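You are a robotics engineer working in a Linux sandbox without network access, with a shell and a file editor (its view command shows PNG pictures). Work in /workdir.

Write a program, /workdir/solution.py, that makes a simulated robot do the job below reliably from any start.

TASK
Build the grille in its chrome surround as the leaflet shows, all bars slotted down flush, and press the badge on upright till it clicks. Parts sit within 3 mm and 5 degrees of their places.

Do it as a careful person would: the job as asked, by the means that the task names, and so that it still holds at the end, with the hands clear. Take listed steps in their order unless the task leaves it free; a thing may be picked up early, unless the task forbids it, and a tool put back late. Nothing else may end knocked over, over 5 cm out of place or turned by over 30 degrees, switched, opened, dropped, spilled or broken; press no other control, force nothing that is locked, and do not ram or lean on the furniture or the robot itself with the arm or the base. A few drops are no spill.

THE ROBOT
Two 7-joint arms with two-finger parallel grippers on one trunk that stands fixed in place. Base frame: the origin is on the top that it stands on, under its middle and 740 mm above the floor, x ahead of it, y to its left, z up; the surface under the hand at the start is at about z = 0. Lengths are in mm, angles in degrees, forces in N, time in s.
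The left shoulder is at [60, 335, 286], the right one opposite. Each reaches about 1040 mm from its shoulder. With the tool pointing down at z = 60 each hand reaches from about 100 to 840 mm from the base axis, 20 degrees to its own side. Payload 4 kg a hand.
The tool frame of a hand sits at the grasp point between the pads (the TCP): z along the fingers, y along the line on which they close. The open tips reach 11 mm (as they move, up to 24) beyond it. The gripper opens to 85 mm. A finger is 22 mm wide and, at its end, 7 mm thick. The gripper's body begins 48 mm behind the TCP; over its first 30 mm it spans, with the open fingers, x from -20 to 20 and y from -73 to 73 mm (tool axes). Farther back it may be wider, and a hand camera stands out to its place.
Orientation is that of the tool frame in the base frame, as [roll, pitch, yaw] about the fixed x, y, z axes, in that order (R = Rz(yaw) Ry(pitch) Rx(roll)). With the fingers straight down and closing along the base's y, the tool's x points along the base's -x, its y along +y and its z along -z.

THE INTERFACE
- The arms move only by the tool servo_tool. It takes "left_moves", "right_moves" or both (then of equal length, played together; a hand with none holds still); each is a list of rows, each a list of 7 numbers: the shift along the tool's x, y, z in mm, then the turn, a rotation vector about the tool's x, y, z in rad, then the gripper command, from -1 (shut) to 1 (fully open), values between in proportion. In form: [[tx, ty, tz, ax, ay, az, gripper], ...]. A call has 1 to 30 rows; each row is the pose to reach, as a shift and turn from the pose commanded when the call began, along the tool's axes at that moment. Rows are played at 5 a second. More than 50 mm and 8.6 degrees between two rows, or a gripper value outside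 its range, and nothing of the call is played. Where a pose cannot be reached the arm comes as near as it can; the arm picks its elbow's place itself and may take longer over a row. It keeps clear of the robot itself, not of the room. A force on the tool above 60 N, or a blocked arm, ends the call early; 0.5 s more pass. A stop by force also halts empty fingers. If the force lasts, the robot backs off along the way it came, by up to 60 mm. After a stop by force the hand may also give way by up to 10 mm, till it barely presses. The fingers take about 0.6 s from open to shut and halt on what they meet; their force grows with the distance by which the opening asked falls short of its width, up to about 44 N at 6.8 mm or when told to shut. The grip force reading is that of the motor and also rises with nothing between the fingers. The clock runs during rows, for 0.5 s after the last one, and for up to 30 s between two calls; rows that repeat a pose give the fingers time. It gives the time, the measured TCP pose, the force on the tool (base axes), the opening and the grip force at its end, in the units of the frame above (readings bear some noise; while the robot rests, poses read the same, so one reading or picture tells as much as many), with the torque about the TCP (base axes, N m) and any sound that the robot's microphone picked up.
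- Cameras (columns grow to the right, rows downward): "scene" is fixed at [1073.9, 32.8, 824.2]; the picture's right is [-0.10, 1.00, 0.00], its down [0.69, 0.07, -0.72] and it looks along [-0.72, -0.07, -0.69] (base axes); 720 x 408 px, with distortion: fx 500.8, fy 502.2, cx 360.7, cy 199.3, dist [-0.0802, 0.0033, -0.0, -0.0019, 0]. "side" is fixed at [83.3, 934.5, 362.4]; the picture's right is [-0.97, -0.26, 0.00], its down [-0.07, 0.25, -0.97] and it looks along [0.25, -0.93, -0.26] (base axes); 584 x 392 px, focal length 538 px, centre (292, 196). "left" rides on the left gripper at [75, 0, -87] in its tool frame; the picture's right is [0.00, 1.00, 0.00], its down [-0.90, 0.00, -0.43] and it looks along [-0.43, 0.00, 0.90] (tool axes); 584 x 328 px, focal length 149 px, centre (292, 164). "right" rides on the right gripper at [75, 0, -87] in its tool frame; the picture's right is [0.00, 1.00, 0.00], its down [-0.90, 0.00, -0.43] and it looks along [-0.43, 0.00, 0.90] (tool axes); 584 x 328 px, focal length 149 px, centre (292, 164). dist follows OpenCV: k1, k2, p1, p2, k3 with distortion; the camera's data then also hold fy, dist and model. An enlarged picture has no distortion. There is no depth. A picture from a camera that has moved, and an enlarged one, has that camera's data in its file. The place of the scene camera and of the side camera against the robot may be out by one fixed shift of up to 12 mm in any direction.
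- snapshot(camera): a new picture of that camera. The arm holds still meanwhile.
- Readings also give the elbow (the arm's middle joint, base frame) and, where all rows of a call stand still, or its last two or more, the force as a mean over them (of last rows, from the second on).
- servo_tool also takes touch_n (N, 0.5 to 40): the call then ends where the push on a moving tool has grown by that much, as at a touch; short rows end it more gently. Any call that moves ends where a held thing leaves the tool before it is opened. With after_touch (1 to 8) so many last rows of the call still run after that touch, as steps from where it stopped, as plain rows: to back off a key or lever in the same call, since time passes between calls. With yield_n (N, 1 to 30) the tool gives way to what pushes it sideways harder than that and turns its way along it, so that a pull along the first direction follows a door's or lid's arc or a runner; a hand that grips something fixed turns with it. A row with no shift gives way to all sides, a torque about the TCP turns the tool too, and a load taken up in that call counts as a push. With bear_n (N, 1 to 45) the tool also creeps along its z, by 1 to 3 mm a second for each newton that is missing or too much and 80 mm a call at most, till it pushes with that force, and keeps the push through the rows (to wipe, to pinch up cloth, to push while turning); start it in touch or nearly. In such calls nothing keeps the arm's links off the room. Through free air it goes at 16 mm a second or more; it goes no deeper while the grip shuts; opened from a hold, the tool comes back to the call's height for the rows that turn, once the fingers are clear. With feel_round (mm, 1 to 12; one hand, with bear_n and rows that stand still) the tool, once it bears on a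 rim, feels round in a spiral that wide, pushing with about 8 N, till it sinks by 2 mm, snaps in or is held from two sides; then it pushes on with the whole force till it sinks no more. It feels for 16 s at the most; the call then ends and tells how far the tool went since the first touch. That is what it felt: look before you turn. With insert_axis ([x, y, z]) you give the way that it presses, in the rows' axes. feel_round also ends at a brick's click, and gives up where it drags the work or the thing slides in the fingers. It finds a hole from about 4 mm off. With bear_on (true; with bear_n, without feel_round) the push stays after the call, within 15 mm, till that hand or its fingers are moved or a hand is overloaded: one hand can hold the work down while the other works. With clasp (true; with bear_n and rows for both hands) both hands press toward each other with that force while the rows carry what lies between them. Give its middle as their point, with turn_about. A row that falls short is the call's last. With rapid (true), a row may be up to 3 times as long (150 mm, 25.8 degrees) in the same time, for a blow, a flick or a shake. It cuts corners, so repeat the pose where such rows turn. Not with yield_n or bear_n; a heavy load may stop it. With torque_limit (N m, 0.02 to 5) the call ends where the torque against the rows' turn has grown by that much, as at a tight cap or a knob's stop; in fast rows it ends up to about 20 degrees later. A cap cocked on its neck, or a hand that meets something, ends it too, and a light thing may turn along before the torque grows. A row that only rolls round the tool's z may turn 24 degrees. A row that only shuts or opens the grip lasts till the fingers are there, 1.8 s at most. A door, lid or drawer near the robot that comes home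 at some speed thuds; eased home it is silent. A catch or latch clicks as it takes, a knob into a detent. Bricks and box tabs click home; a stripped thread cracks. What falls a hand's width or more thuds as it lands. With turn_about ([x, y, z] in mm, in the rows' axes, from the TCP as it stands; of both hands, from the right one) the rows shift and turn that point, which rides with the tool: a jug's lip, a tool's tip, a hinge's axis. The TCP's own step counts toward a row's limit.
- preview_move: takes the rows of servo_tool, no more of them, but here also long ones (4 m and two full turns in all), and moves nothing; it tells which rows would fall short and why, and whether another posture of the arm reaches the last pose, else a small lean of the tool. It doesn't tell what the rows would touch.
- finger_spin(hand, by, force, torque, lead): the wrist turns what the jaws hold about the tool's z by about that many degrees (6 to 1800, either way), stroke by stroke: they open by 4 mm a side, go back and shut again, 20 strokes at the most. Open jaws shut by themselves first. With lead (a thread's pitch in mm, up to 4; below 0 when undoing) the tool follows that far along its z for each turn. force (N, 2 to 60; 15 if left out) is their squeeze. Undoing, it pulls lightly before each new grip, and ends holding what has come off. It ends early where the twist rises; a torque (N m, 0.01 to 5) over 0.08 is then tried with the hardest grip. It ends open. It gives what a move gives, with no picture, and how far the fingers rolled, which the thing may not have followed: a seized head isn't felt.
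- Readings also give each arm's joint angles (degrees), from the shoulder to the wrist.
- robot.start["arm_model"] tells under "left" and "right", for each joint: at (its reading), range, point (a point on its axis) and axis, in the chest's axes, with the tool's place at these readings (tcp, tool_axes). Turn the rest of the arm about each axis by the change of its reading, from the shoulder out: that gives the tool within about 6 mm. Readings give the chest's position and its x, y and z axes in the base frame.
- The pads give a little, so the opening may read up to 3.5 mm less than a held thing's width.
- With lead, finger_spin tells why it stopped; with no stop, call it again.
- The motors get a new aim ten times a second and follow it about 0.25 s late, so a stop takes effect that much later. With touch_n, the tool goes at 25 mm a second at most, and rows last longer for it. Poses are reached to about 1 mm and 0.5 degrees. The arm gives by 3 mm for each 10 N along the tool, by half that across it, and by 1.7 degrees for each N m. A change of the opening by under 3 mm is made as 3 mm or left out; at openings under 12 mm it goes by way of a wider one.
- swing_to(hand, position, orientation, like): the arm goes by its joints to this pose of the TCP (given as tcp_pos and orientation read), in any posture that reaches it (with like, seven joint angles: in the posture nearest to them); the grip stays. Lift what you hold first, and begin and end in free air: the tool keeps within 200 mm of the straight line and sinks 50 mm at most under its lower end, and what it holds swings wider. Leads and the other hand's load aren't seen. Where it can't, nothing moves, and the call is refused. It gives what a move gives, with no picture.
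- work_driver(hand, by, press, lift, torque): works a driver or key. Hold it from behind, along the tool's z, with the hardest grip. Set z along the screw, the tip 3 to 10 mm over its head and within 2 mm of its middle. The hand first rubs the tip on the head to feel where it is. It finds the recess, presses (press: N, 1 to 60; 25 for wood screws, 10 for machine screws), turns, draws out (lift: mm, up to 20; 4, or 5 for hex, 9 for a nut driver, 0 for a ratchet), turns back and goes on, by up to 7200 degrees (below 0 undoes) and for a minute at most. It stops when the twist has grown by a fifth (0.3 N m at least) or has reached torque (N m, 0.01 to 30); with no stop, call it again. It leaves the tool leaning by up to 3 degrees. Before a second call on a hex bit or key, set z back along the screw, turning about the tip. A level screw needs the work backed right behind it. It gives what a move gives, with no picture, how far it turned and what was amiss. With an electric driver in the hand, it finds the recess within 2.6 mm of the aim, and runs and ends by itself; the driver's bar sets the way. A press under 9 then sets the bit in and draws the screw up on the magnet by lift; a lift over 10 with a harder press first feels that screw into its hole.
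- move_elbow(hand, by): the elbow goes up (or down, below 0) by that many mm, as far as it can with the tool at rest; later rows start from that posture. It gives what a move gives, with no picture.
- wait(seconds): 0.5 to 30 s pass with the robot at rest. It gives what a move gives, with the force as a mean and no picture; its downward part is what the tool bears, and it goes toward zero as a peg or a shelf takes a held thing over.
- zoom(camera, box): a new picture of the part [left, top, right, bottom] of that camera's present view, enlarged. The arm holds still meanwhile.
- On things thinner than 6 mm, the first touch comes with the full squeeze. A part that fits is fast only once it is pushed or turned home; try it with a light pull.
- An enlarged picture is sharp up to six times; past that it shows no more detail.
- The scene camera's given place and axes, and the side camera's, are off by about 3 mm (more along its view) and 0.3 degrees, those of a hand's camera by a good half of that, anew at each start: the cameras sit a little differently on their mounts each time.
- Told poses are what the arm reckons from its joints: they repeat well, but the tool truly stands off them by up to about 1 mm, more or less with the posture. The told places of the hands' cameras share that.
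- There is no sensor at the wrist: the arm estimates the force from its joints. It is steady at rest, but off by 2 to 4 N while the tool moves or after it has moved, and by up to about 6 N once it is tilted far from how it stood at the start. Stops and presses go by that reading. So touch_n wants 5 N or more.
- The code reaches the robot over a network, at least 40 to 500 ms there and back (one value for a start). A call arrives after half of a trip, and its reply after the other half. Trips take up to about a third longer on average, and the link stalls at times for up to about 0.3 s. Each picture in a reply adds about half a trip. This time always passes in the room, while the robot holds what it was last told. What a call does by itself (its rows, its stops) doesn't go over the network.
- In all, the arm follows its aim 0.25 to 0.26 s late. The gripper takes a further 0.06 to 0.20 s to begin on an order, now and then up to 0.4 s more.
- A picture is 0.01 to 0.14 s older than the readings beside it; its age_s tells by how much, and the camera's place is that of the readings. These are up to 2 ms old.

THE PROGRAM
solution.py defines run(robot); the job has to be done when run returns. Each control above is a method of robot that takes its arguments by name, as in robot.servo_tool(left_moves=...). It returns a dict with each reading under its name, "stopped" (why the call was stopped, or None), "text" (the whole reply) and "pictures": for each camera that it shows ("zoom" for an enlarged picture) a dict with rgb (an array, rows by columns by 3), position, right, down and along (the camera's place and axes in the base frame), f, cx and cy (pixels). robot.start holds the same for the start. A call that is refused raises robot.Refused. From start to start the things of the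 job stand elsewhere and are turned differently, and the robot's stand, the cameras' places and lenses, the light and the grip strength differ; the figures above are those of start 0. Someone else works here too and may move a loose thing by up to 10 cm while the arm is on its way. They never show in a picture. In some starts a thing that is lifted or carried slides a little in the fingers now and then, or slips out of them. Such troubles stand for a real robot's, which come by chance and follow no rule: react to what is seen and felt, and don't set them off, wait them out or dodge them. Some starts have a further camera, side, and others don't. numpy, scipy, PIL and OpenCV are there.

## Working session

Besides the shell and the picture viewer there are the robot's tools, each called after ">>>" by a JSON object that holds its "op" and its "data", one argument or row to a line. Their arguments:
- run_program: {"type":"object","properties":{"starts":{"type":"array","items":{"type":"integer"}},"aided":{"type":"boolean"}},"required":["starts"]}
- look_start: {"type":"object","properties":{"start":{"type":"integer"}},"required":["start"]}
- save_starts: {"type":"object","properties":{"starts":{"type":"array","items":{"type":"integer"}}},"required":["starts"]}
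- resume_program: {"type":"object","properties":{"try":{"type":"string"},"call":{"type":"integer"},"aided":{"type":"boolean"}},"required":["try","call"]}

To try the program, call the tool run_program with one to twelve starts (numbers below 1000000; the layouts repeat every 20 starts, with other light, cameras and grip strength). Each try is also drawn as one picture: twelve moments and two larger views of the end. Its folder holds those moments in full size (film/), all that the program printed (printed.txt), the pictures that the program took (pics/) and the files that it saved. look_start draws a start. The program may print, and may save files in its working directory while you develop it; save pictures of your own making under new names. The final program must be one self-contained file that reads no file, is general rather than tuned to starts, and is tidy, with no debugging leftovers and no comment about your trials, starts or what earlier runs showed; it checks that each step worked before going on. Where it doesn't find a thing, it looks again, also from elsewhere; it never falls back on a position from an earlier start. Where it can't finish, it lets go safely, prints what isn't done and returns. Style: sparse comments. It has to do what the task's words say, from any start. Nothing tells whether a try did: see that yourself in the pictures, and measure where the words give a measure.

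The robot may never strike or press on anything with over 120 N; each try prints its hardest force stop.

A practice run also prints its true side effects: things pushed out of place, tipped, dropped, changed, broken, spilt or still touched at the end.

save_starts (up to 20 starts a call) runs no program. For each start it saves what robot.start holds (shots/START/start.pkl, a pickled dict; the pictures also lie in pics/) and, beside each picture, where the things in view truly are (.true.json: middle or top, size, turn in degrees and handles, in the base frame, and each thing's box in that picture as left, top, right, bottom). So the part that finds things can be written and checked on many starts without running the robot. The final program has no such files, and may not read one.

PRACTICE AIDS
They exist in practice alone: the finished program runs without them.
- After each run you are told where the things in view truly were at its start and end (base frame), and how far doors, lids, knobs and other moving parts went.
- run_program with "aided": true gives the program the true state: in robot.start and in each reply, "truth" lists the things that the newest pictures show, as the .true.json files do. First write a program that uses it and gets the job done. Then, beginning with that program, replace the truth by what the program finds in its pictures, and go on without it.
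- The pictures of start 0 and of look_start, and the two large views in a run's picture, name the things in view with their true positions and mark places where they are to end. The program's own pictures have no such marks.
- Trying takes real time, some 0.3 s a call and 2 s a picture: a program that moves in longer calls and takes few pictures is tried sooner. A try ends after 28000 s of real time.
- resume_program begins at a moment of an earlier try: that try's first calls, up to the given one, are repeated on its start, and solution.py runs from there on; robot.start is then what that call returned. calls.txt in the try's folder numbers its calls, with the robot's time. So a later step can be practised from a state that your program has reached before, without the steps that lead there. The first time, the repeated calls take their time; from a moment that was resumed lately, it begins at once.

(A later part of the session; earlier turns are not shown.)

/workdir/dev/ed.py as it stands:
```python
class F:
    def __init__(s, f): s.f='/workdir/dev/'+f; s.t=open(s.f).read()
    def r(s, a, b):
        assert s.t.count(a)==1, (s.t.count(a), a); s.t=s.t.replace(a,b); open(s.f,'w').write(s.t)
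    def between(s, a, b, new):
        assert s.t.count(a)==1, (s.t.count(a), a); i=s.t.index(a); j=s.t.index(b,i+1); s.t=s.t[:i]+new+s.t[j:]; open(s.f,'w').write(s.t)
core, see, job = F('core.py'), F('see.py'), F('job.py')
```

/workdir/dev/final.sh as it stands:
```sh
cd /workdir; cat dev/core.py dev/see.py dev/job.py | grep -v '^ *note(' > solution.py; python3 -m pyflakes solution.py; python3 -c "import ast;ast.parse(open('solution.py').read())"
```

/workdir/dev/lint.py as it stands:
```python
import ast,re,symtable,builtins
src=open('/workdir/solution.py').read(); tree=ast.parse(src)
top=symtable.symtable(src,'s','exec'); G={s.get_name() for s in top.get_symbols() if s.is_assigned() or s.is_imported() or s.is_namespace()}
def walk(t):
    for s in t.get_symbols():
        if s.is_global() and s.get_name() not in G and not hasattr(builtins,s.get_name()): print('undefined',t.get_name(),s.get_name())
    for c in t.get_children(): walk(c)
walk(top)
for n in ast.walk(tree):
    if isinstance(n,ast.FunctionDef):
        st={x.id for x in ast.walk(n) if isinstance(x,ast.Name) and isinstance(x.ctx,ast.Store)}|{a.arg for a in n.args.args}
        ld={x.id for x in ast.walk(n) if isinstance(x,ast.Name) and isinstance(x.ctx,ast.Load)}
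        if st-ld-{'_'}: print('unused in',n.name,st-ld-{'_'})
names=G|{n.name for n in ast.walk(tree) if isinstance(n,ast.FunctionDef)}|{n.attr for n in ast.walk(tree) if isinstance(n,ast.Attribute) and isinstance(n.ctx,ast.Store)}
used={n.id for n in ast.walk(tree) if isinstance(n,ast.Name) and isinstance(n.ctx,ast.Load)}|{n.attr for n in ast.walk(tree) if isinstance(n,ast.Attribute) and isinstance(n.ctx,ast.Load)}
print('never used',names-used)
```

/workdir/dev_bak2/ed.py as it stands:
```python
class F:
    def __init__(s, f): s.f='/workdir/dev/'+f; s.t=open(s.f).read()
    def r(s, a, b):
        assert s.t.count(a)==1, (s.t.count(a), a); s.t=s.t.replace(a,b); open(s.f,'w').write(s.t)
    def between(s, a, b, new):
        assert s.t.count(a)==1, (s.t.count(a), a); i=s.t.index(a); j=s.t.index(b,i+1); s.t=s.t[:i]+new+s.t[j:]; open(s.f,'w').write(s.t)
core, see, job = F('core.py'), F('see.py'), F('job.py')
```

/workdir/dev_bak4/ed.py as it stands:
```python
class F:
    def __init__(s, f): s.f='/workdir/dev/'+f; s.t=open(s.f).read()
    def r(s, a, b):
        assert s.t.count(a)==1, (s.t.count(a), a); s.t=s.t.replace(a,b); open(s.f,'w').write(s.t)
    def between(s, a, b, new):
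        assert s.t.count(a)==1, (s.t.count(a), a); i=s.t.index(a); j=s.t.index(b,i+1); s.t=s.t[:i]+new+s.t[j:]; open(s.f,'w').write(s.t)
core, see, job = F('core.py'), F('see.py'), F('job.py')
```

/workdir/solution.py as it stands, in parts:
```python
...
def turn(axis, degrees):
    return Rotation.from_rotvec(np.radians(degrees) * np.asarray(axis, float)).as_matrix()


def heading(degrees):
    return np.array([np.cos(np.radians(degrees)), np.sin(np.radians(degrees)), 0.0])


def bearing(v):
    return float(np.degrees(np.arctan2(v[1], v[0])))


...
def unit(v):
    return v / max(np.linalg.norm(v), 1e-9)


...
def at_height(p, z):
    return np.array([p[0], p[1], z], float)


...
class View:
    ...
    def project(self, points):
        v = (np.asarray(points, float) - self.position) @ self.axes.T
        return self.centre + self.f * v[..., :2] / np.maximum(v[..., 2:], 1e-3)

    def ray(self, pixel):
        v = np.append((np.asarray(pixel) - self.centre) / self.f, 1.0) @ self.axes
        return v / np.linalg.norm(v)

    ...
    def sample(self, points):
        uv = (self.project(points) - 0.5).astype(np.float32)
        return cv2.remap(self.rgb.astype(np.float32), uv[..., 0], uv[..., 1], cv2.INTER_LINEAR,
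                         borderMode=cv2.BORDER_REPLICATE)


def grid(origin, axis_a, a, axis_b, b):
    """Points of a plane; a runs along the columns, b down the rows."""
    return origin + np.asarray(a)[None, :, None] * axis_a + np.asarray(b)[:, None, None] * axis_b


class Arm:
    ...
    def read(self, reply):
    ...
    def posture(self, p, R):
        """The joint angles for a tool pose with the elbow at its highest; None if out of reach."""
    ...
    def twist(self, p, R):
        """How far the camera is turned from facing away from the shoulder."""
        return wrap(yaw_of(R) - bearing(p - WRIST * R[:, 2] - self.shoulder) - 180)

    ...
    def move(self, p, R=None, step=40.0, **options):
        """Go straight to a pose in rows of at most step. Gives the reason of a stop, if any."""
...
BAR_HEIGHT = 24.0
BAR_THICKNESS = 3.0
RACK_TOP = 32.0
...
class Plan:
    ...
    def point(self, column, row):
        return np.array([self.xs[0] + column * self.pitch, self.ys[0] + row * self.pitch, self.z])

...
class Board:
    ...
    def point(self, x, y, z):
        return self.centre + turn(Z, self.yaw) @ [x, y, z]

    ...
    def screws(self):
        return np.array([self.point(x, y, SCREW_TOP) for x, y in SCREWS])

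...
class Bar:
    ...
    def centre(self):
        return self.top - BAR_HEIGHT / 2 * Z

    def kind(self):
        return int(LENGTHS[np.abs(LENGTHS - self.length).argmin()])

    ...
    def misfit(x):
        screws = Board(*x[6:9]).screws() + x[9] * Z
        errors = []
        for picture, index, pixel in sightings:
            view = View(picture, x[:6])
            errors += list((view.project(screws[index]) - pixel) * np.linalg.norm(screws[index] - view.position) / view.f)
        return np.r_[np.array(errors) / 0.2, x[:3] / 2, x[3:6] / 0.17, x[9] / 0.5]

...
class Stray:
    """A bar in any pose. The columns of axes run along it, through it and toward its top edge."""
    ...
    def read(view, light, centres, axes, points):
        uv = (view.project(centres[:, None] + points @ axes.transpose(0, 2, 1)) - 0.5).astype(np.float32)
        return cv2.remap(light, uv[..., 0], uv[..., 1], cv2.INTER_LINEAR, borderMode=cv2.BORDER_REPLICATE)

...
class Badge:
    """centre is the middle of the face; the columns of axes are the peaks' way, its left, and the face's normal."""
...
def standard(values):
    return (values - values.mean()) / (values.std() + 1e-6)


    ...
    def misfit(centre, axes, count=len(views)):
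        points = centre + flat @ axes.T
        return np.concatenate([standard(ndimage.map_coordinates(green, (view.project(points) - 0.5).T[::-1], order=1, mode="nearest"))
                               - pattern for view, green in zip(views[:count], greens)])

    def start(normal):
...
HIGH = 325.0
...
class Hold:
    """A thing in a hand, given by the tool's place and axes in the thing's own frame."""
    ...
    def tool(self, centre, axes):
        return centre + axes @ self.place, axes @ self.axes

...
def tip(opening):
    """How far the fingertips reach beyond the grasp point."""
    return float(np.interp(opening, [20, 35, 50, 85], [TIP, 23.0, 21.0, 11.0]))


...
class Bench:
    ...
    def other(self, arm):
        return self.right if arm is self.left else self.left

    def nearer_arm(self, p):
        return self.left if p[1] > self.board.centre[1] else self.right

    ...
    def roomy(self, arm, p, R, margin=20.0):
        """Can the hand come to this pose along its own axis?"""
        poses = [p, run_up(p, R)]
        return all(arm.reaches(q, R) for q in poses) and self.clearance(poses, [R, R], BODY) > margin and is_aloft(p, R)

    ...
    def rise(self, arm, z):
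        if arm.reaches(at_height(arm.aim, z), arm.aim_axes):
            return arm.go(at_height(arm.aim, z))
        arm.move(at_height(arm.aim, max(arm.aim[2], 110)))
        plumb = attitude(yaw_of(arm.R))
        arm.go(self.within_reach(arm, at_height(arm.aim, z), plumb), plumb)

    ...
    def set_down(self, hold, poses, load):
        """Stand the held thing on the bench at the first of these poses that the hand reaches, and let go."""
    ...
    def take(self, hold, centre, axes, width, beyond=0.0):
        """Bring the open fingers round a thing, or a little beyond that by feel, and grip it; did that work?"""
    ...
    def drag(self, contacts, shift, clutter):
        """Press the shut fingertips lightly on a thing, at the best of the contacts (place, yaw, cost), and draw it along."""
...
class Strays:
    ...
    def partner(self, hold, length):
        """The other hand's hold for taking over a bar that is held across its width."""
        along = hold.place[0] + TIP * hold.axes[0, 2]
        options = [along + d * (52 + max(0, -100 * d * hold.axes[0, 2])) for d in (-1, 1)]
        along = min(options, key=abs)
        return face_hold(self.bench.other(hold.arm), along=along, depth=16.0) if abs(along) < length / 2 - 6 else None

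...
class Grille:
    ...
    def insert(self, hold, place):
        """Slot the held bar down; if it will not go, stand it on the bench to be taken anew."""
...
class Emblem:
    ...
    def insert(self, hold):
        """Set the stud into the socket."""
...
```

```bash
cd /workdir/dev; python3 - <<'E'
from ed import *
core.r("+ 180 + twist for (p, R), twist in zip((start, goal), twists)]","+ 180 + twist\n                for (p, R), twist in zip((start, goal), twists)]")
core.r("(places - self.aim) @ self.aim_axes, Rotation.from_matrix","(places - self.aim) @ self.aim_axes,\n                                Rotation.from_matrix")
core.r('''        if stopped and "row's line" in stopped:''','''        astray = np.linalg.norm(self.p - p) > 15 + 0.6 * np.linalg.norm(self.force) or np.linalg.norm(slip) > 0.1
        if stopped and "row's line" in stopped:''')
core.r("elif stopped or np.linalg.norm(self.p - p) > 15 + 0.6 * np.linalg.norm(self.force) or np.linalg.norm(slip) > 0.1:","elif stopped or astray:")
core.between("    def ray(self, pixel):","    def shows(","")
see.r("(99, 154)) for side in (1, -1)])","(99, 154))\n             for side in (1, -1)])")
see.r("            errors += list((view.project(screws[index]) - pixel) * np.linalg.norm(screws[index] - view.position) / view.f)",
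      "            errors += list((view.project(screws[index]) - pixel) / view.scale(screws[index]))")
core.r("    def shows(",'''    def scale(self, point):
        """Pixels to the millimetre at a point."""
        return self.f / np.linalg.norm(point - self.position)

    def shows(''')
see.r("        return grid(self.foot, heading(self.yaw + 90), np.linspace(-0.5, 0.5, 85) * self.WIDTH, slope, range(8, 60, 8)).reshape(-1, 3)",
      "        span = np.linspace(-0.5, 0.5, 85) * self.WIDTH\n        return grid(self.foot, heading(self.yaw + 90), span, slope, range(8, 60, 8)).reshape(-1, 3)")
see.r("        white = cv2.morphologyEx(cv2.morphologyEx(white, cv2.MORPH_CLOSE, np.ones((3, 3))), cv2.MORPH_OPEN, np.ones((4, 4)))",
      "        white = cv2.morphologyEx(white, cv2.MORPH_CLOSE, np.ones((3, 3)))\n        white = cv2.morphologyEx(white, cv2.MORPH_OPEN, np.ones((4, 4)))")
see.r("(ridge > 0.6 * ndimage.maximum_filter(ridge, 3)) & (level","(ridge > 0.6 * ndimage.maximum_filter(ridge, 3))\n    mask &= (level")
see.r("        if score > 0.3 and all(np.linalg.norm(view.project(bar.top) - view.project(other.top)) > 15 for _, other in bars):",
      "        apart = all(np.linalg.norm(view.project(bar.top) - view.project(other.top)) > 15 for _, other in bars)\n        if score > 0.3 and apart:")
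see.r("span, found = np.arange(-460, 461, 2.0), []","found = []")
see.r("for a in s] + [(d * length","for a in s]\n                   + [(d * length")
see.r("0.4 * min(gap, width / 2) * view.f / np.linalg.norm(guess.top - view.position))","0.4 * min(gap, width / 2) * view.scale(guess.top))")
see.r("        x = np.vstack([best, best[random.integers(80, size=2000)] + 0.6 * random.multivariate_normal(np.zeros(6), np.cov(best.T), 2000)])",
      "        parents = best[random.integers(80, size=2000)]\n        x = np.vstack([best, parents + 0.6 * random.multivariate_normal(np.zeros(6), np.cov(best.T), 2000)])")
see.between("        dips = [np.mean(","        up = axes","        dips = [np.mean([notches(read(view, light, *pose, line)[0]) for view, light in zip(views, lights)])\n                for line in lines]\n")
see.r("def fit_stray(",'''def notches(profile):
    return np.mean(ndimage.median_filter(profile, 25) - profile)


def fit_stray(''')
see.r("        up = axes[:, 1] * np.sign(","        # Long bars are notched from above, cross bars from below.\n        up = axes[:, 1] * np.sign(")
see.r("labels, count = ndimage.label(ndimage.binary_closing(red, iterations=4))","labels = ndimage.label(ndimage.binary_closing(red, iterations=4))[0]")
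see.r("* plan.pitch ** 2, box) for k, box","* plan.pitch ** 2, box)\n             for k, box")
see.r("0.4 * v.f / np.linalg.norm(guess - v.position))","0.4 * v.scale(guess))")
see.between("        return np.concatenate([standard(ndimage.map","    def start(normal)",'''        samples = [ndimage.map_coordinates(green, (view.project(points) - 0.5).T[::-1], order=1, mode="nearest")
                   for view, green in zip(views[:count], greens)]
        return np.concatenate([standard(sample) - pattern for sample in samples])

''')
see.between("        fit = least_squares(lambda x: np.r_[misfit","    if normals is None",'''
        def moved(x):
            return centre + x[:3], axes @ Rotation.from_rotvec(x[3:] / 15).as_matrix()

        fit = least_squares(lambda x: np.r_[misfit(*moved(x)), x], np.zeros(6), max_nfev=25)
        return np.mean(fit.fun ** 2), Badge(*moved(fit.x))

''')
see.r("    starts = sorted((start(n) for n in normals if n @ unit(views[0].position - guess) > 0.2), key=lambda found: found[0])",
      "    facing = [normal for normal in normals if normal @ unit(views[0].position - guess) > 0.2]\n    starts = sorted(map(start, facing), key=lambda found: found[0])")
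see.r("        light = ndimage.gaussian_filter(plan.rgb[..., 2] * cv2.fillConvexPoly(np.zeros(plan.seen.shape), cv2.convexHull(red), 1), 5)",
      "        hull = cv2.fillConvexPoly(np.zeros(plan.seen.shape), cv2.convexHull(red), 1)\n        light = ndimage.gaussian_filter(plan.rgb[..., 2] * hull, 5)")
see.r("        back = max((axis, -axis), key=lambda way: sum(view.sample(middle + np.outer(range(9, 15), way)[None])[..., 2].sum() for view in views))",
      "        probes = middle + np.array([np.outer(range(9, 15), way) for way in (axis, -axis)])\n        back = (axis, -axis)[sum(view.sample(probes)[..., 2].sum(1) for view in views).argmax()]")
job.r("    return grid(np.zeros(3), X, np.linspace(-0.5, 0.5, 11) * length, Z, [-BAR_HEIGHT / 2, BAR_HEIGHT / 2]).reshape(-1, 3)",
      "    span = np.linspace(-0.5, 0.5, 11) * length\n    return grid(np.zeros(3), X, span, Z, [-BAR_HEIGHT / 2, BAR_HEIGHT / 2]).reshape(-1, 3)")
job.r("""R) for x in self.board.centre[0] + np.arange(-60, 121, 30)
""","""R)
                for x in self.board.centre[0] + np.arange(-60, 121, 30)
""")
job.r("np.linalg.norm(b[1] - a[1])) for a, b","np.linalg.norm(b[1] - a[1]))\n                         for a, b")
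job.r("        views, stations = [], [(max(near[0] - 55, 280), near[1])] +","        views = []\n        stations = [(max(near[0] - 55, 280), near[1])] +")
job.r("            if all(self.roomy(h.arm, *h.tool(centre, axes)) for h in (hold, second)) and self.clearance","            roomy = all(self.roomy(h.arm, *h.tool(centre, axes)) for h in (hold, second))\n            if roomy and self.clearance")
job.r("Press the shut fingertips lightly on a thing, at the best of the contacts (place, yaw, cost), and draw it along.","Draw a thing along under the shut fingertips, set on the best of the contacts (place, yaw, cost).")
job.r("        for along, pitch, flip, arm in product(np.linspace(-1, 1, 21) * (stray.length / 2 - 8), pitches,","        span = np.linspace(-1, 1, 21) * (stray.length / 2 - 8)\n        for along, pitch, flip, arm in product(span, pitches,")
job.r(" / 60 - (arm is not bench.nearer_arm(p))\n"," / 60\n                merit -= arm is not bench.nearer_arm(p)\n")
job.r("                if merit + 18 > best[0] and (stray.standing or self.partner(hold, stray.length)) and bench.roomy(arm, p, R):",
      "                hopeful = merit + 18 > best[0] and (stray.standing or self.partner(hold, stray.length))\n                if hopeful and bench.roomy(arm, p, R):")
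job.r("        lying = stray if not stray.standing else Stray(stray.centre - 0.87 * upper, stray.axes @ turn(X, 90), stray.length)",
      "        lying = Stray(stray.centre - 0.87 * upper, stray.axes @ turn(X, 90), stray.length) if stray.standing else stray")
job.between("        contacts = [(stray.centre + upper","        self.bench.drag(contacts",'''        span, sides = np.linspace(-0.4, 0.4, 9) * stray.length, (0,) if stray.standing else (0, -4, 4, -8, 8)
        contacts = [(stray.centre + upper + s * stray.axes[:, 0] + t * across, bearing(along) + yaw,
                     abs(s) / 10 + abs(t) / 4) for s, t, yaw in product(span, sides, range(0, 360, 90))]
''')
job.r("        return min((turn(X, 45 * hold.arm.side) @ turn(Z, flip) for flip in (0, 180)), key=","        options = [turn(X, 45 * hold.arm.side) @ turn(Z, flip) for flip in (0, 180)]\n        return min(options, key=")
job.r("        meetings = (([x, 0, z] - hold","        xs = sorted(range(260, 490, 20), key=lambda x: abs(x - 385))\n        meetings = (([x, 0, z] - hold")
job.r("sorted(range(260, 490, 20), key=lambda x: abs(x - 385))))","xs))")
job.r("        place, bar = min(bench.seated.items(), key=lambda item:","        place, bar = min(bench.seated.items(),\n                         key=lambda item:")
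job.r("                if not bench.take(hold, stray.centre, stray.axes, *((BAR_THICKNESS, 0.0) if stray.standing else (BAR_HEIGHT, 9.0))):",
      "                width, beyond = (BAR_THICKNESS, 0.0) if stray.standing else (BAR_HEIGHT, 9.0)\n                if not bench.take(hold, stray.centre, stray.axes, width, beyond):")
job.r("""self.misses), bar.kind() != place[0],
                                   bar.top[2]""","""self.misses),
                                   bar.kind() != place[0], bar.top[2]""")
job.r(" + strain / 50 + 2 * (arm is not bench.nearer_arm(p))"," + strain / 50\n                    cost += 2 * (arm is not bench.nearer_arm(p))")
job.between("        shifts = [25 * heading(yaw)","        self.bench.drag([(middle",'''        shifts = [25 * way for way in map(heading, range(0, 360, 15)) if badge.tilt > 60 or way @ badge.normal < 0.15]
        offsets = (clutter - middle)[:, :2]
        shift = max(shifts, key=lambda d: sum(np.linalg.norm(offsets - k * d[:2], axis=1).min() for k in (0.5, 1)))
''')
job.r("            meetings.append((np.array([x, 0, 150]), axes, Hold(bench.other(giver), (tip(2 * Badge.RADIUS) - 11.5) * Z, grip, 45.0)))",
      "            second = Hold(bench.other(giver), (tip(2 * Badge.RADIUS) - 11.5) * Z, grip, 45.0)\n            meetings.append((np.array([x, 0, 150]), axes, second))")
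job.r("@ axes) for centre, _ in spots for yaw in (180, 135, -135, 90, -90))","@ axes)\n                 for centre, _ in spots for yaw in (180, 135, -135, 90, -90))")
job.r("        return self.bench.set_down(hold, (pose for pose in poses if abs(hold.arm.twist(*hold.tool(*pose))) < 120), self.STUD)[0]",
      "        poses = (pose for pose in poses if abs(hold.arm.twist(*hold.tool(*pose))) < 120)\n        return self.bench.set_down(hold, poses, self.STUD)[0]")
job.r('''    for arm in bench.working:
        arm.move(at_height(arm.aim, max(arm.aim[2], HIGH)))''','''    for arm in bench.working:
        with suppress(Trouble):
            bench.rise(arm, max(arm.aim[2], HIGH))''')
E
sed -i 's/; python3 -m pyflakes solution.py;/;/' final.sh; sh final.sh; python3 lint.py | grep -v "'self'"; awk 'length>120' ../solution.py; grep -n "note\|true_\|truth\|open(" ../solution.py | grep -v "\.open(\|def open"; python3 - <<'E'
import sys; sys.path.insert(0,'/workdir')
import solution
E
rm -rf ../__pycache__; tail -18 ../solution.py
```

```text
never used {'__init__'}
                                   bar.kind() != place[0], bar.top[2] == RACK_TOP, bar.top[0] * np.sign(place[2] + 0.5)))
                near = bench.last_place()
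                bench.let_go(trouble)
        raise Trouble("the badge would not go on upright")


def run(robot):
    bench = Bench(robot)
    try:
        bench.prepare()
        Grille(bench).build()
        Emblem(bench).fit()
        print("Done: all bars are down and the badge has clicked on.")
    except (Trouble, robot.Refused) as trouble:
        bench.let_go(trouble)
        print(f"Not done: {len(bench.seated)} of {len(PLACES)} bars are in, and the badge is not rightly on.")
    for arm in bench.working:
        with suppress(Trouble):
            bench.rise(arm, max(arm.aim[2], HIGH))
```

```bash
cd /workdir/dev; python3 - <<'E'
from ed import *
job.r("bar.kind() != place[0], bar.top[2] == RACK_TOP, bar.top[0]","bar.kind() != place[0], bar.top[2] == RACK_TOP,\n                                   bar.top[0]")
core.between('''        angles = Rotation.from_matrix(R).as_euler("xyz", degrees=True)
        for _ in range(3):''','''        self.aim, self.aim_axes, self.doubt = self.p, self.R, 1.0

    def open''','''        angles, joints = Rotation.from_matrix(R).as_euler("xyz", degrees=True), self.posture(p, R)
        for _ in range(0 if joints is None else 3):
            with suppress(self.robot.Refused):
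                self.read(self.robot.swing_to(hand=self.name, position=p.tolist(), orientation=angles.tolist(),
                                              like=joints.tolist()))
                break
            with suppress(self.robot.Refused):
                self.read(self.robot.move_elbow(hand=self.name, by=300))
''')
job.r("except (Trouble, robot.Refused) as trouble:","except Exception as trouble:")
E
sh final.sh; python3 lint.py | grep -v "'self'"; awk 'length>120' ../solution.py; cd ..; rm -rf dev_bak5; cp -r dev dev_bak5; md5sum solution.py
```

```text
never used {'__init__'}
365fcb32f60732af7c462010d65063bd  solution.py
```

>>> {"op": "run_program", "data": {
  "starts": [152,153,154,155,156,157,158,159,160,161]
}}

```text
start 152: the program ran to its end; ended at 1056 s after 486 calls; force stops 0; side effects: none; picture: runs/030_start152/film.png
truly, at the start (base frame, mm): long grille bar middle [359.0, -356.0, 20.0], turned 0.0 degrees; long grille bar middle [360.0, -389.0, 20.0], turned 0.0 degrees; long grille bar middle [360.0, -422.0, 20.0], turned 0.0 degrees; long grille bar middle [360.0, -455.0, 20.0], turned 0.0 degrees; grille cross bar middle [309.0, 312.0, 20.0], turned -5.0 degrees; grille cross bar middle [306.0, 279.0, 20.0], turned -5.0 degrees; grille cross bar middle [304.0, 246.0, 20.0], turned -5.0 degrees; grille cross bar middle [301.0, 213.0, 20.0], turned -5.0 degrees; grille cross bar middle [515.0, 321.0, 20.0], turned -29.0 degrees; grille cross bar middle [499.0, 292.0, 20.0], turned -29.0 degrees; grille cross bar middle [483.0, 264.0, 20.0], turned -29.0 degrees; grille cross bar middle [468.0, 235.0, 20.0], turned -29.0 degrees; grille badge middle [517.0, -512.0, 11.0], turned -167.0 degrees; grille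 leaflet middle [654.0, -100.0, 133.0], turned -90.0 degrees; slotted block middle [360.0, -406.0, 9.0], turned 0.0 degrees; drilled block middle [505.0, -270.0, 9.0], turned -90.0 degrees
truly, at the end (base frame, mm): long grille bar middle [389.0, -101.0, 28.0], turned 90.0 degrees; long grille bar middle [317.0, -101.0, 28.0], turned 90.0 degrees; long grille bar middle [281.0, -101.0, 28.0], turned 90.0 degrees; long grille bar middle [353.0, -102.0, 28.0], turned 90.0 degrees; grille cross bar middle [335.0, -35.0, 28.0], turned 0.0 degrees; grille cross bar middle [335.0, 53.0, 28.0], turned 0.0 degrees; grille cross bar middle [335.0, -79.0, 28.0], turned 0.0 degrees; grille cross bar middle [335.0, 9.0, 28.0], turned 0.0 degrees; grille cross bar middle [335.0, -211.0, 28.0], turned 0.0 degrees; grille cross bar middle [335.0, -123.0, 28.0], turned 0.0 degrees; grille cross bar middle [335.0, -256.0, 28.0], turned 0.0 degrees; grille cross bar middle [335.0, -167.0, 28.0], turned 0.0 degrees; grille badge middle [431.0, -100.0, 49.0], turned -91.0 degrees; grille leaflet middle [654.0, -100.0, 133.0], turned -90.0 degrees; drilled block middle [505.0, -270.0, 9.0], turned -90.0 degrees; slotted block middle [360.0, -406.0, 9.0], turned 0.0 degrees
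Done: all bars are down and the badge has clicked on.

start 153: the program ran to its end; ended at 730 s after 397 calls; force stops 0; side effects: none; picture: runs/030_start153/film.png
truly, at the start (base frame, mm): long grille bar middle [402.0, -278.0, 20.0], turned 21.0 degrees; long grille bar middle [414.0, -309.0, 20.0], turned 21.0 degrees; long grille bar middle [426.0, -340.0, 20.0], turned 21.0 degrees; long grille bar middle [438.0, -370.0, 20.0], turned 21.0 degrees; grille cross bar middle [323.0, 377.0, 20.0], turned -31.0 degrees; grille cross bar middle [306.0, 349.0, 20.0], turned -31.0 degrees; grille cross bar middle [289.0, 320.0, 20.0], turned -31.0 degrees; grille cross bar middle [272.0, 292.0, 20.0], turned -31.0 degrees; grille cross bar middle [517.0, 381.0, 20.0], turned -18.0 degrees; grille cross bar middle [506.0, 350.0, 20.0], turned -18.0 degrees; grille cross bar middle [496.0, 319.0, 20.0], turned -18.0 degrees; grille cross bar middle [486.0, 287.0, 20.0], turned -18.0 degrees; grille badge middle [486.0, -12.0, 11.0], turned -113.0 degrees; grille leaflet middle [652.0, 12.0, 133.0], turned -92.0 degrees; drilled block middle [505.0, -170.0, 9.0], turned -90.0 degrees; slotted block middle [501.0, 334.0, 9.0], turned -18.0 degrees
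truly, at the end (base frame, mm): long grille bar middle [281.0, 0.0, 28.0], turned 90.0 degrees; long grille bar middle [317.0, -1.0, 28.0], turned 90.0 degrees; long grille bar middle [389.0, 0.0, 28.0], turned 90.0 degrees; long grille bar middle [353.0, -1.0, 28.0], turned 90.0 degrees; grille cross bar middle [335.0, 66.0, 28.0], turned 0.0 degrees; grille cross bar middle [335.0, 154.0, 28.0], turned 0.0 degrees; grille cross bar middle [335.0, 22.0, 28.0], turned 0.0 degrees; grille cross bar middle [335.0, 110.0, 28.0], turned 0.0 degrees; grille cross bar middle [335.0, -110.0, 28.0], turned 0.0 degrees; grille cross bar middle [335.0, -22.0, 28.0], turned 0.0 degrees; grille cross bar middle [335.0, -155.0, 28.0], turned 0.0 degrees; grille cross bar middle [335.0, -66.0, 28.0], turned 0.0 degrees; grille badge middle [431.0, 0.0, 49.0], turned -90.0 degrees; grille leaflet middle [652.0, 12.0, 133.0], turned -92.0 degrees; slotted block middle [420.0, -324.0, 9.0], turned 21.0 degrees; drilled block middle [505.0, -170.0, 9.0], turned -90.0 degrees
Done: all bars are down and the badge has clicked on.

start 154: the program ran to its end; ended at 860 s after 400 calls; force stops 0; side effects: none; picture: runs/030_start154/film.png
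truly, at the start (base frame, mm): long grille bar middle [324.0, -342.0, 20.0], turned 8.0 degrees; long grille bar middle [328.0, -375.0, 20.0], turned 8.0 degrees; long grille bar middle [333.0, -408.0, 20.0], turned 8.0 degrees; long grille bar middle [337.0, -440.0, 20.0], turned 8.0 degrees; grille cross bar middle [231.0, 361.0, 20.0], turned 1.0 degrees; grille cross bar middle [232.0, 328.0, 20.0], turned 1.0 degrees; grille cross bar middle [232.0, 295.0, 20.0], turned 1.0 degrees; grille cross bar middle [233.0, 262.0, 20.0], turned 1.0 degrees; grille cross bar middle [446.0, 406.0, 20.0], turned 29.0 degrees; grille cross bar middle [462.0, 377.0, 20.0], turned 29.0 degrees; grille cross bar middle [478.0, 349.0, 20.0], turned 29.0 degrees; grille cross bar middle [494.0, 320.0, 20.0], turned 29.0 degrees; grille badge middle [510.0, 143.0, 11.0], turned -153.0 degrees; drilled block middle [505.0, -170.0, 9.0], turned -90.0 degrees; grille leaflet middle [654.0, 0.0, 133.0], turned -90.0 degrees; slotted block middle [470.0, 363.0, 9.0], turned 29.0 degrees
truly, at the end (base frame, mm): long grille bar middle [281.0, -1.0, 28.0], turned 90.0 degrees; long grille bar middle [317.0, -1.0, 28.0], turned 90.0 degrees; long grille bar middle [389.0, -1.0, 28.0], turned 90.0 degrees; long grille bar middle [353.0, -1.0, 28.0], turned 90.0 degrees; grille cross bar middle [335.0, 65.0, 28.0], turned 0.0 degrees; grille cross bar middle [334.0, 153.0, 28.0], turned 0.0 degrees; grille cross bar middle [335.0, 21.0, 28.0], turned 0.0 degrees; grille cross bar middle [335.0, 109.0, 28.0], turned 0.0 degrees; grille cross bar middle [336.0, -111.0, 28.0], turned 0.0 degrees; grille cross bar middle [335.0, -23.0, 28.0], turned 0.0 degrees; grille cross bar middle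 [336.0, -155.0, 28.0], turned 0.0 degrees; grille cross bar middle [336.0, -67.0, 28.0], turned 0.0 degrees; grille badge middle [431.0, 0.0, 49.0], turned -91.0 degrees; slotted block middle [331.0, -391.0, 9.0], turned 8.0 degrees; grille leaflet middle [654.0, 0.0, 133.0], turned -90.0 degrees; drilled block middle [505.0, -170.0, 9.0], turned -90.0 degrees
Done: all bars are down and the badge has clicked on.

start 155: the program ran to its end; ended at 739 s after 404 calls; force stops 0; side effects: none; picture: runs/030_start155/film.png
truly, at the start (base frame, mm): long grille bar middle [403.0, -364.0, 20.0], turned 6.0 degrees; long grille bar middle [407.0, -397.0, 20.0], turned 6.0 degrees; long grille bar middle [410.0, -429.0, 20.0], turned 6.0 degrees; long grille bar middle [414.0, -462.0, 20.0], turned 6.0 degrees; grille cross bar middle [253.0, 320.0, 20.0], turned 23.0 degrees; grille cross bar middle [266.0, 290.0, 20.0], turned 23.0 degrees; grille cross bar middle [279.0, 259.0, 20.0], turned 23.0 degrees; grille cross bar middle [292.0, 229.0, 20.0], turned 23.0 degrees; grille cross bar middle [495.0, 257.0, 20.0], turned 36.0 degrees; grille cross bar middle [514.0, 230.0, 20.0], turned 36.0 degrees; grille cross bar middle [534.0, 203.0, 20.0], turned 36.0 degrees; grille cross bar middle [553.0, 177.0, 20.0], turned 36.0 degrees; grille badge middle [516.0, -526.0, 11.0], turned -79.0 degrees; grille leaflet middle [657.0, -103.0, 133.0], turned -91.0 degrees; slotted block middle [524.0, 217.0, 9.0], turned 36.0 degrees; slotted block middle [408.0, -413.0, 9.0], turned 6.0 degrees
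truly, at the end (base frame, mm): long grille bar middle [281.0, -101.0, 28.0], turned 90.0 degrees; long grille bar middle [317.0, -100.0, 28.0], turned 90.0 degrees; long grille bar middle [389.0, -100.0, 28.0], turned 90.0 degrees; long grille bar middle [353.0, -100.0, 28.0], turned 90.0 degrees; grille cross bar middle [336.0, -34.0, 28.0], turned 0.0 degrees; grille cross bar middle [336.0, 54.0, 28.0], turned 0.0 degrees; grille cross bar middle [335.0, -78.0, 28.0], turned 0.0 degrees; grille cross bar middle [336.0, 10.0, 28.0], turned 0.0 degrees; grille cross bar middle [336.0, -211.0, 28.0], turned 0.0 degrees; grille cross bar middle [335.0, -122.0, 28.0], turned 0.0 degrees; grille cross bar middle [336.0, -255.0, 28.0], turned 0.0 degrees; grille cross bar middle [336.0, -167.0, 28.0], turned 0.0 degrees; grille badge middle [431.0, -100.0, 49.0], turned -90.0 degrees; slotted block middle [408.0, -413.0, 9.0], turned 6.0 degrees; grille leaflet middle [657.0, -103.0, 133.0], turned -91.0 degrees; drilled block middle [505.0, -270.0, 9.0], turned -90.0 degrees
Done: all bars are down and the badge has clicked on.

start 156: the program ran to its end; ended at 1046 s after 487 calls; force stops 0; side effects: none; picture: runs/030_start156/film.png
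truly, at the start (base frame, mm): long grille bar middle [280.0, -383.0, 20.0], turned 10.0 degrees; long grille bar middle [286.0, -416.0, 20.0], turned 10.0 degrees; long grille bar middle [292.0, -448.0, 20.0], turned 10.0 degrees; long grille bar middle [298.0, -481.0, 20.0], turned 10.0 degrees; grille cross bar middle [225.0, 287.0, 20.0], turned -27.0 degrees; grille cross bar middle [210.0, 257.0, 20.0], turned -27.0 degrees; grille cross bar middle [194.0, 228.0, 20.0], turned -27.0 degrees; grille cross bar middle [179.0, 199.0, 20.0], turned -27.0 degrees; grille cross bar middle [479.0, 301.0, 20.0], turned -27.0 degrees; grille cross bar middle [464.0, 271.0, 20.0], turned -27.0 degrees; grille cross bar middle [448.0, 242.0, 20.0], turned -27.0 degrees; grille cross bar middle [433.0, 213.0, 20.0], turned -27.0 degrees; grille badge middle [496.0, -88.0, 11.0], turned -125.0 degrees; drilled block middle [505.0, -270.0, 9.0], turned -90.0 degrees; slotted block middle [289.0, -432.0, 9.0], turned 10.0 degrees; grille leaflet middle [654.0, -100.0, 133.0], turned -90.0 degrees
truly, at the end (base frame, mm): long grille bar middle [281.0, -101.0, 28.0], turned 90.0 degrees; long grille bar middle [317.0, -101.0, 28.0], turned 90.0 degrees; long grille bar middle [389.0, -101.0, 28.0], turned 90.0 degrees; long grille bar middle [353.0, -101.0, 28.0], turned 90.0 degrees; grille cross bar middle [336.0, -35.0, 28.0], turned 0.0 degrees; grille cross bar middle [336.0, 53.0, 28.0], turned 0.0 degrees; grille cross bar middle [335.0, -79.0, 28.0], turned 0.0 degrees; grille cross bar middle [335.0, 9.0, 28.0], turned 0.0 degrees; grille cross bar middle [336.0, -211.0, 28.0], turned 0.0 degrees; grille cross bar middle [335.0, -123.0, 28.0], turned 0.0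 degrees; grille cross bar middle [335.0, -255.0, 28.0], turned 0.0 degrees; grille cross bar middle [335.0, -167.0, 28.0], turned 0.0 degrees; grille badge middle [431.0, -100.0, 49.0], turned -90.0 degrees; slotted block middle [289.0, -432.0, 9.0], turned 10.0 degrees; grille leaflet middle [654.0, -100.0, 133.0], turned -90.0 degrees; drilled block middle [505.0, -270.0, 9.0], turned -90.0 degrees
Trouble: a part slipped out of the fingers
Done: all bars are down and the badge has clicked on.

start 157: the program ran to its end; ended at 919 s after 455 calls; force stops 0; side effects: none; picture: runs/030_start157/film.png
truly, at the start (base frame, mm): long grille bar middle [311.0, -431.0, 20.0], turned -10.0 degrees; long grille bar middle [305.0, -463.0, 20.0], turned -10.0 degrees; long grille bar middle [299.0, -496.0, 20.0], turned -10.0 degrees; long grille bar middle [293.0, -528.0, 20.0], turned -10.0 degrees; grille cross bar middle [258.0, 289.0, 20.0], turned 31.0 degrees; grille cross bar middle [275.0, 261.0, 20.0], turned 31.0 degrees; grille cross bar middle [292.0, 233.0, 20.0], turned 31.0 degrees; grille cross bar middle [309.0, 204.0, 20.0], turned 31.0 degrees; grille cross bar middle [482.0, 335.0, 20.0], turned -15.0 degrees; grille cross bar middle [473.0, 303.0, 20.0], turned -15.0 degrees; grille cross bar middle [464.0, 271.0, 20.0], turned -15.0 degrees; grille cross bar middle [456.0, 239.0, 20.0], turned -15.0 degrees; grille badge middle [457.0, -286.0, 10.0], turned -133.0 degrees; grille leaflet middle [650.0, -143.0, 133.0], turned -92.0 degrees; slotted block middle [302.0, -480.0, 9.0], turned -10.0 degrees; drilled block middle [505.0, -270.0, 9.0], turned -90.0 degrees
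truly, at the end (base frame, mm): long grille bar middle [389.0, -101.0, 28.0], turned 90.0 degrees; long grille bar middle [353.0, -101.0, 28.0], turned 90.0 degrees; long grille bar middle [281.0, -101.0, 28.0], turned 90.0 degrees; long grille bar middle [317.0, -101.0, 28.0], turned 90.0 degrees; grille cross bar middle [335.0, -35.0, 28.0], turned 0.0 degrees; grille cross bar middle [336.0, 53.0, 28.0], turned 0.0 degrees; grille cross bar middle [335.0, -79.0, 28.0], turned 0.0 degrees; grille cross bar middle [335.0, 9.0, 28.0], turned 0.0 degrees; grille cross bar middle [335.0, -211.0, 28.0], turned 0.0 degrees; grille cross bar middle [335.0, -123.0, 28.0], turned 0.0 degrees; grille cross bar middle [335.0, -255.0, 28.0], turned 0.0 degrees; grille cross bar middle [335.0, -167.0, 28.0], turned 0.0 degrees; grille badge middle [431.0, -100.0, 49.0], turned -90.0 degrees; slotted block middle [302.0, -479.0, 9.0], turned -10.0 degrees; grille leaflet middle [650.0, -143.0, 133.0], turned -92.0 degrees; drilled block middle [507.0, -268.0, 9.0], turned -85.0 degrees
Trouble: a part slipped out of the fingers
Done: all bars are down and the badge has clicked on.

start 158: the program ran to its end; ended at 881 s after 444 calls; force stops 0; side effects: none; picture: runs/030_start158/film.png
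truly, at the start (base frame, mm): long grille bar middle [285.0, -394.0, 20.0], turned 17.0 degrees; long grille bar middle [295.0, -425.0, 20.0], turned 17.0 degrees; long grille bar middle [304.0, -457.0, 20.0], turned 17.0 degrees; long grille bar middle [314.0, -488.0, 20.0], turned 17.0 degrees; grille cross bar middle [336.0, 274.0, 20.0], turned 5.0 degrees; grille cross bar middle [338.0, 241.0, 20.0], turned 5.0 degrees; grille cross bar middle [341.0, 208.0, 20.0], turned 5.0 degrees; grille cross bar middle [343.0, 175.0, 20.0], turned 5.0 degrees; grille cross bar middle [493.0, 318.0, 20.0], turned 25.0 degrees; grille cross bar middle [506.0, 288.0, 20.0], turned 25.0 degrees; grille cross bar middle [520.0, 258.0, 20.0], turned 25.0 degrees; grille cross bar middle [534.0, 228.0, 20.0], turned 25.0 degrees; grille badge middle [462.0, -209.0, 10.0], turned 88.0 degrees; drilled block middle [505.0, -270.0, 9.0], turned -90.0 degrees; slotted block middle [300.0, -441.0, 9.0], turned 17.0 degrees; grille leaflet middle [663.0, -95.0, 133.0], turned -89.0 degrees
truly, at the end (base frame, mm): long grille bar middle [281.0, -100.0, 28.0], turned 90.0 degrees; long grille bar middle [317.0, -100.0, 28.0], turned 90.0 degrees; long grille bar middle [389.0, -101.0, 28.0], turned 90.0 degrees; long grille bar middle [353.0, -100.0, 28.0], turned 90.0 degrees; grille cross bar middle [335.0, -34.0, 28.0], turned 0.0 degrees; grille cross bar middle [335.0, 53.0, 28.0], turned 0.0 degrees; grille cross bar middle [335.0, -78.0, 28.0], turned 0.0 degrees; grille cross bar middle [335.0, 10.0, 28.0], turned 0.0 degrees; grille cross bar middle [335.0, -210.0, 28.0], turned 0.0 degrees; grille cross bar middle [335.0, -122.0, 28.0], turned 0.0 degrees; grille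 cross bar middle [335.0, -254.0, 28.0], turned 0.0 degrees; grille cross bar middle [335.0, -166.0, 28.0], turned 0.0 degrees; grille badge middle [431.0, -100.0, 49.0], turned -90.0 degrees; slotted block middle [299.0, -441.0, 9.0], turned 17.0 degrees; grille leaflet middle [663.0, -95.0, 133.0], turned -89.0 degrees; drilled block middle [505.0, -270.0, 9.0], turned -90.0 degrees
Done: all bars are down and the badge has clicked on.

start 159: the program ran to its end; ended at 891 s after 420 calls; force stops 0; side effects: none; picture: runs/030_start159/film.png
truly, at the start (base frame, mm): long grille bar middle [482.0, -278.0, 20.0], turned 7.0 degrees; long grille bar middle [487.0, -310.0, 20.0], turned 7.0 degrees; long grille bar middle [491.0, -343.0, 20.0], turned 7.0 degrees; long grille bar middle [495.0, -376.0, 20.0], turned 7.0 degrees; grille cross bar middle [305.0, 397.0, 20.0], turned -24.0 degrees; grille cross bar middle [292.0, 367.0, 20.0], turned -24.0 degrees; grille cross bar middle [278.0, 337.0, 20.0], turned -24.0 degrees; grille cross bar middle [265.0, 307.0, 20.0], turned -24.0 degrees; grille cross bar middle [584.0, 372.0, 20.0], turned -14.0 degrees; grille cross bar middle [576.0, 339.0, 20.0], turned -14.0 degrees; grille cross bar middle [568.0, 307.0, 20.0], turned -14.0 degrees; grille cross bar middle [560.0, 275.0, 20.0], turned -14.0 degrees; grille badge middle [510.0, 65.0, 11.0], turned 116.0 degrees; drilled block middle [505.0, -170.0, 9.0], turned -90.0 degrees; slotted block middle [489.0, -327.0, 9.0], turned 7.0 degrees; slotted block middle [285.0, 352.0, 9.0], turned -24.0 degrees
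truly, at the end (base frame, mm): long grille bar middle [281.0, -1.0, 28.0], turned 90.0 degrees; long grille bar middle [317.0, -1.0, 28.0], turned 90.0 degrees; long grille bar middle [389.0, -1.0, 28.0], turned 90.0 degrees; long grille bar middle [353.0, -1.0, 28.0], turned 90.0 degrees; grille cross bar middle [335.0, 65.0, 28.0], turned 0.0 degrees; grille cross bar middle [336.0, 153.0, 28.0], turned 0.0 degrees; grille cross bar middle [335.0, 21.0, 28.0], turned 0.0 degrees; grille cross bar middle [335.0, 109.0, 28.0], turned 0.0 degrees; grille cross bar middle [336.0, -111.0, 28.0], turned 0.0 degrees; grille cross bar middle [335.0, -23.0, 28.0], turned 0.0 degrees; grille cross bar middle [335.0, -156.0, 28.0], turned 0.0 degrees; grille cross bar middle [335.0, -67.0, 28.0], turned 0.0 degrees; grille badge middle [431.0, 0.0, 49.0], turned -90.0 degrees; grille leaflet middle [658.0, -5.0, 133.0], turned -90.0 degrees; drilled block middle [505.0, -170.0, 9.0], turned -90.0 degrees; slotted block middle [489.0, -327.0, 9.0], turned 7.0 degrees
Done: all bars are down and the badge has clicked on.

start 160: the program ran to its end; ended at 748 s after 408 calls; force stops 0; side effects: none; picture: runs/030_start160/film.png
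truly, at the start (base frame, mm): long grille bar middle [461.0, -306.0, 20.0], turned 0.0 degrees; long grille bar middle [461.0, -339.0, 20.0], turned 0.0 degrees; long grille bar middle [461.0, -372.0, 20.0], turned 0.0 degrees; long grille bar middle [461.0, -405.0, 20.0], turned 0.0 degrees; grille cross bar middle [257.0, 369.0, 20.0], turned -20.0 degrees; grille cross bar middle [246.0, 338.0, 20.0], turned -20.0 degrees; grille cross bar middle [234.0, 307.0, 20.0], turned -20.0 degrees; grille cross bar middle [223.0, 276.0, 20.0], turned -20.0 degrees; grille cross bar middle [522.0, 347.0, 20.0], turned 12.0 degrees; grille cross bar middle [528.0, 315.0, 20.0], turned 12.0 degrees; grille cross bar middle [535.0, 282.0, 20.0], turned 12.0 degrees; grille cross bar middle [542.0, 250.0, 20.0], turned 12.0 degrees; grille badge middle [497.0, 109.0, 11.0], turned -145.0 degrees; slotted block middle [532.0, 299.0, 9.0], turned 12.0 degrees; drilled block middle [505.0, -170.0, 9.0], turned -90.0 degrees; grille leaflet middle [646.0, -3.0, 133.0], turned -89.0 degrees
truly, at the end (base frame, mm): long grille bar middle [281.0, -1.0, 28.0], turned 90.0 degrees; long grille bar middle [353.0, -1.0, 28.0], turned 90.0 degrees; long grille bar middle [389.0, 0.0, 28.0], turned 90.0 degrees; long grille bar middle [317.0, -1.0, 28.0], turned 90.0 degrees; grille cross bar middle [336.0, 66.0, 28.0], turned 0.0 degrees; grille cross bar middle [336.0, 154.0, 28.0], turned 0.0 degrees; grille cross bar middle [336.0, 22.0, 28.0], turned 0.0 degrees; grille cross bar middle [336.0, 109.0, 28.0], turned 0.0 degrees; grille cross bar middle [336.0, -111.0, 28.0], turned 0.0 degrees; grille cross bar middle [336.0, -23.0, 28.0], turned 0.0 degrees; grille cross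 bar middle [336.0, -155.0, 28.0], turned 0.0 degrees; grille cross bar middle [336.0, -67.0, 28.0], turned 0.0 degrees; grille badge middle [431.0, 0.0, 49.0], turned -90.0 degrees; grille leaflet middle [646.0, -3.0, 133.0], turned -89.0 degrees; slotted block middle [461.0, -355.0, 9.0], turned 0.0 degrees; drilled block middle [505.0, -170.0, 9.0], turned -90.0 degrees
Done: all bars are down and the badge has clicked on.

start 161: the program ran to its end; ended at 867 s after 445 calls; force stops 0; side effects: none; picture: runs/030_start161/film.png
truly, at the start (base frame, mm): long grille bar middle [307.0, -389.0, 20.0], turned 16.0 degrees; long grille bar middle [316.0, -420.0, 20.0], turned 16.0 degrees; long grille bar middle [324.0, -452.0, 20.0], turned 16.0 degrees; long grille bar middle [333.0, -484.0, 20.0], turned 16.0 degrees; grille cross bar middle [237.0, 349.0, 20.0], turned 7.0 degrees; grille cross bar middle [241.0, 316.0, 20.0], turned 7.0 degrees; grille cross bar middle [245.0, 283.0, 20.0], turned 7.0 degrees; grille cross bar middle [249.0, 250.0, 20.0], turned 7.0 degrees; grille cross bar middle [490.0, 329.0, 20.0], turned -27.0 degrees; grille cross bar middle [475.0, 300.0, 20.0], turned -27.0 degrees; grille cross bar middle [460.0, 271.0, 20.0], turned -27.0 degrees; grille cross bar middle [445.0, 241.0, 20.0], turned -27.0 degrees; grille badge middle [409.0, -3.0, 10.0], turned -107.0 degrees; grille leaflet middle [598.0, -28.0, 133.0], turned -90.0 degrees; drilled block middle [455.0, -220.0, 9.0], turned -90.0 degrees; slotted block middle [467.0, 285.0, 9.0], turned -27.0 degrees
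truly, at the end (base frame, mm): long grille bar middle [231.0, -51.0, 28.0], turned 90.0 degrees; long grille bar middle [267.0, -51.0, 28.0], turned 90.0 degrees; long grille bar middle [339.0, -51.0, 28.0], turned 90.0 degrees; long grille bar middle [303.0, -51.0, 28.0], turned 90.0 degrees; grille cross bar middle [285.0, 15.0, 28.0], turned 0.0 degrees; grille cross bar middle [286.0, 103.0, 28.0], turned 0.0 degrees; grille cross bar middle [285.0, -29.0, 28.0], turned 0.0 degrees; grille cross bar middle [285.0, 59.0, 28.0], turned 0.0 degrees; grille cross bar middle [286.0, -161.0, 28.0], turned 0.0 degrees; grille cross bar middle [285.0, -73.0, 28.0], turned 0.0 degrees; grille cross bar middle [285.0, -205.0, 28.0], turned 0.0 degrees; grille cross bar middle [285.0, -117.0, 28.0], turned 0.0 degrees; grille badge middle [381.0, -50.0, 49.0], turned -90.0 degrees; slotted block middle [320.0, -436.0, 9.0], turned 16.0 degrees; grille leaflet middle [598.0, -28.0, 133.0], turned -90.0 degrees; drilled block middle [455.0, -220.0, 9.0], turned -90.0 degrees
Done: all bars are down and the badge has clicked on.
```

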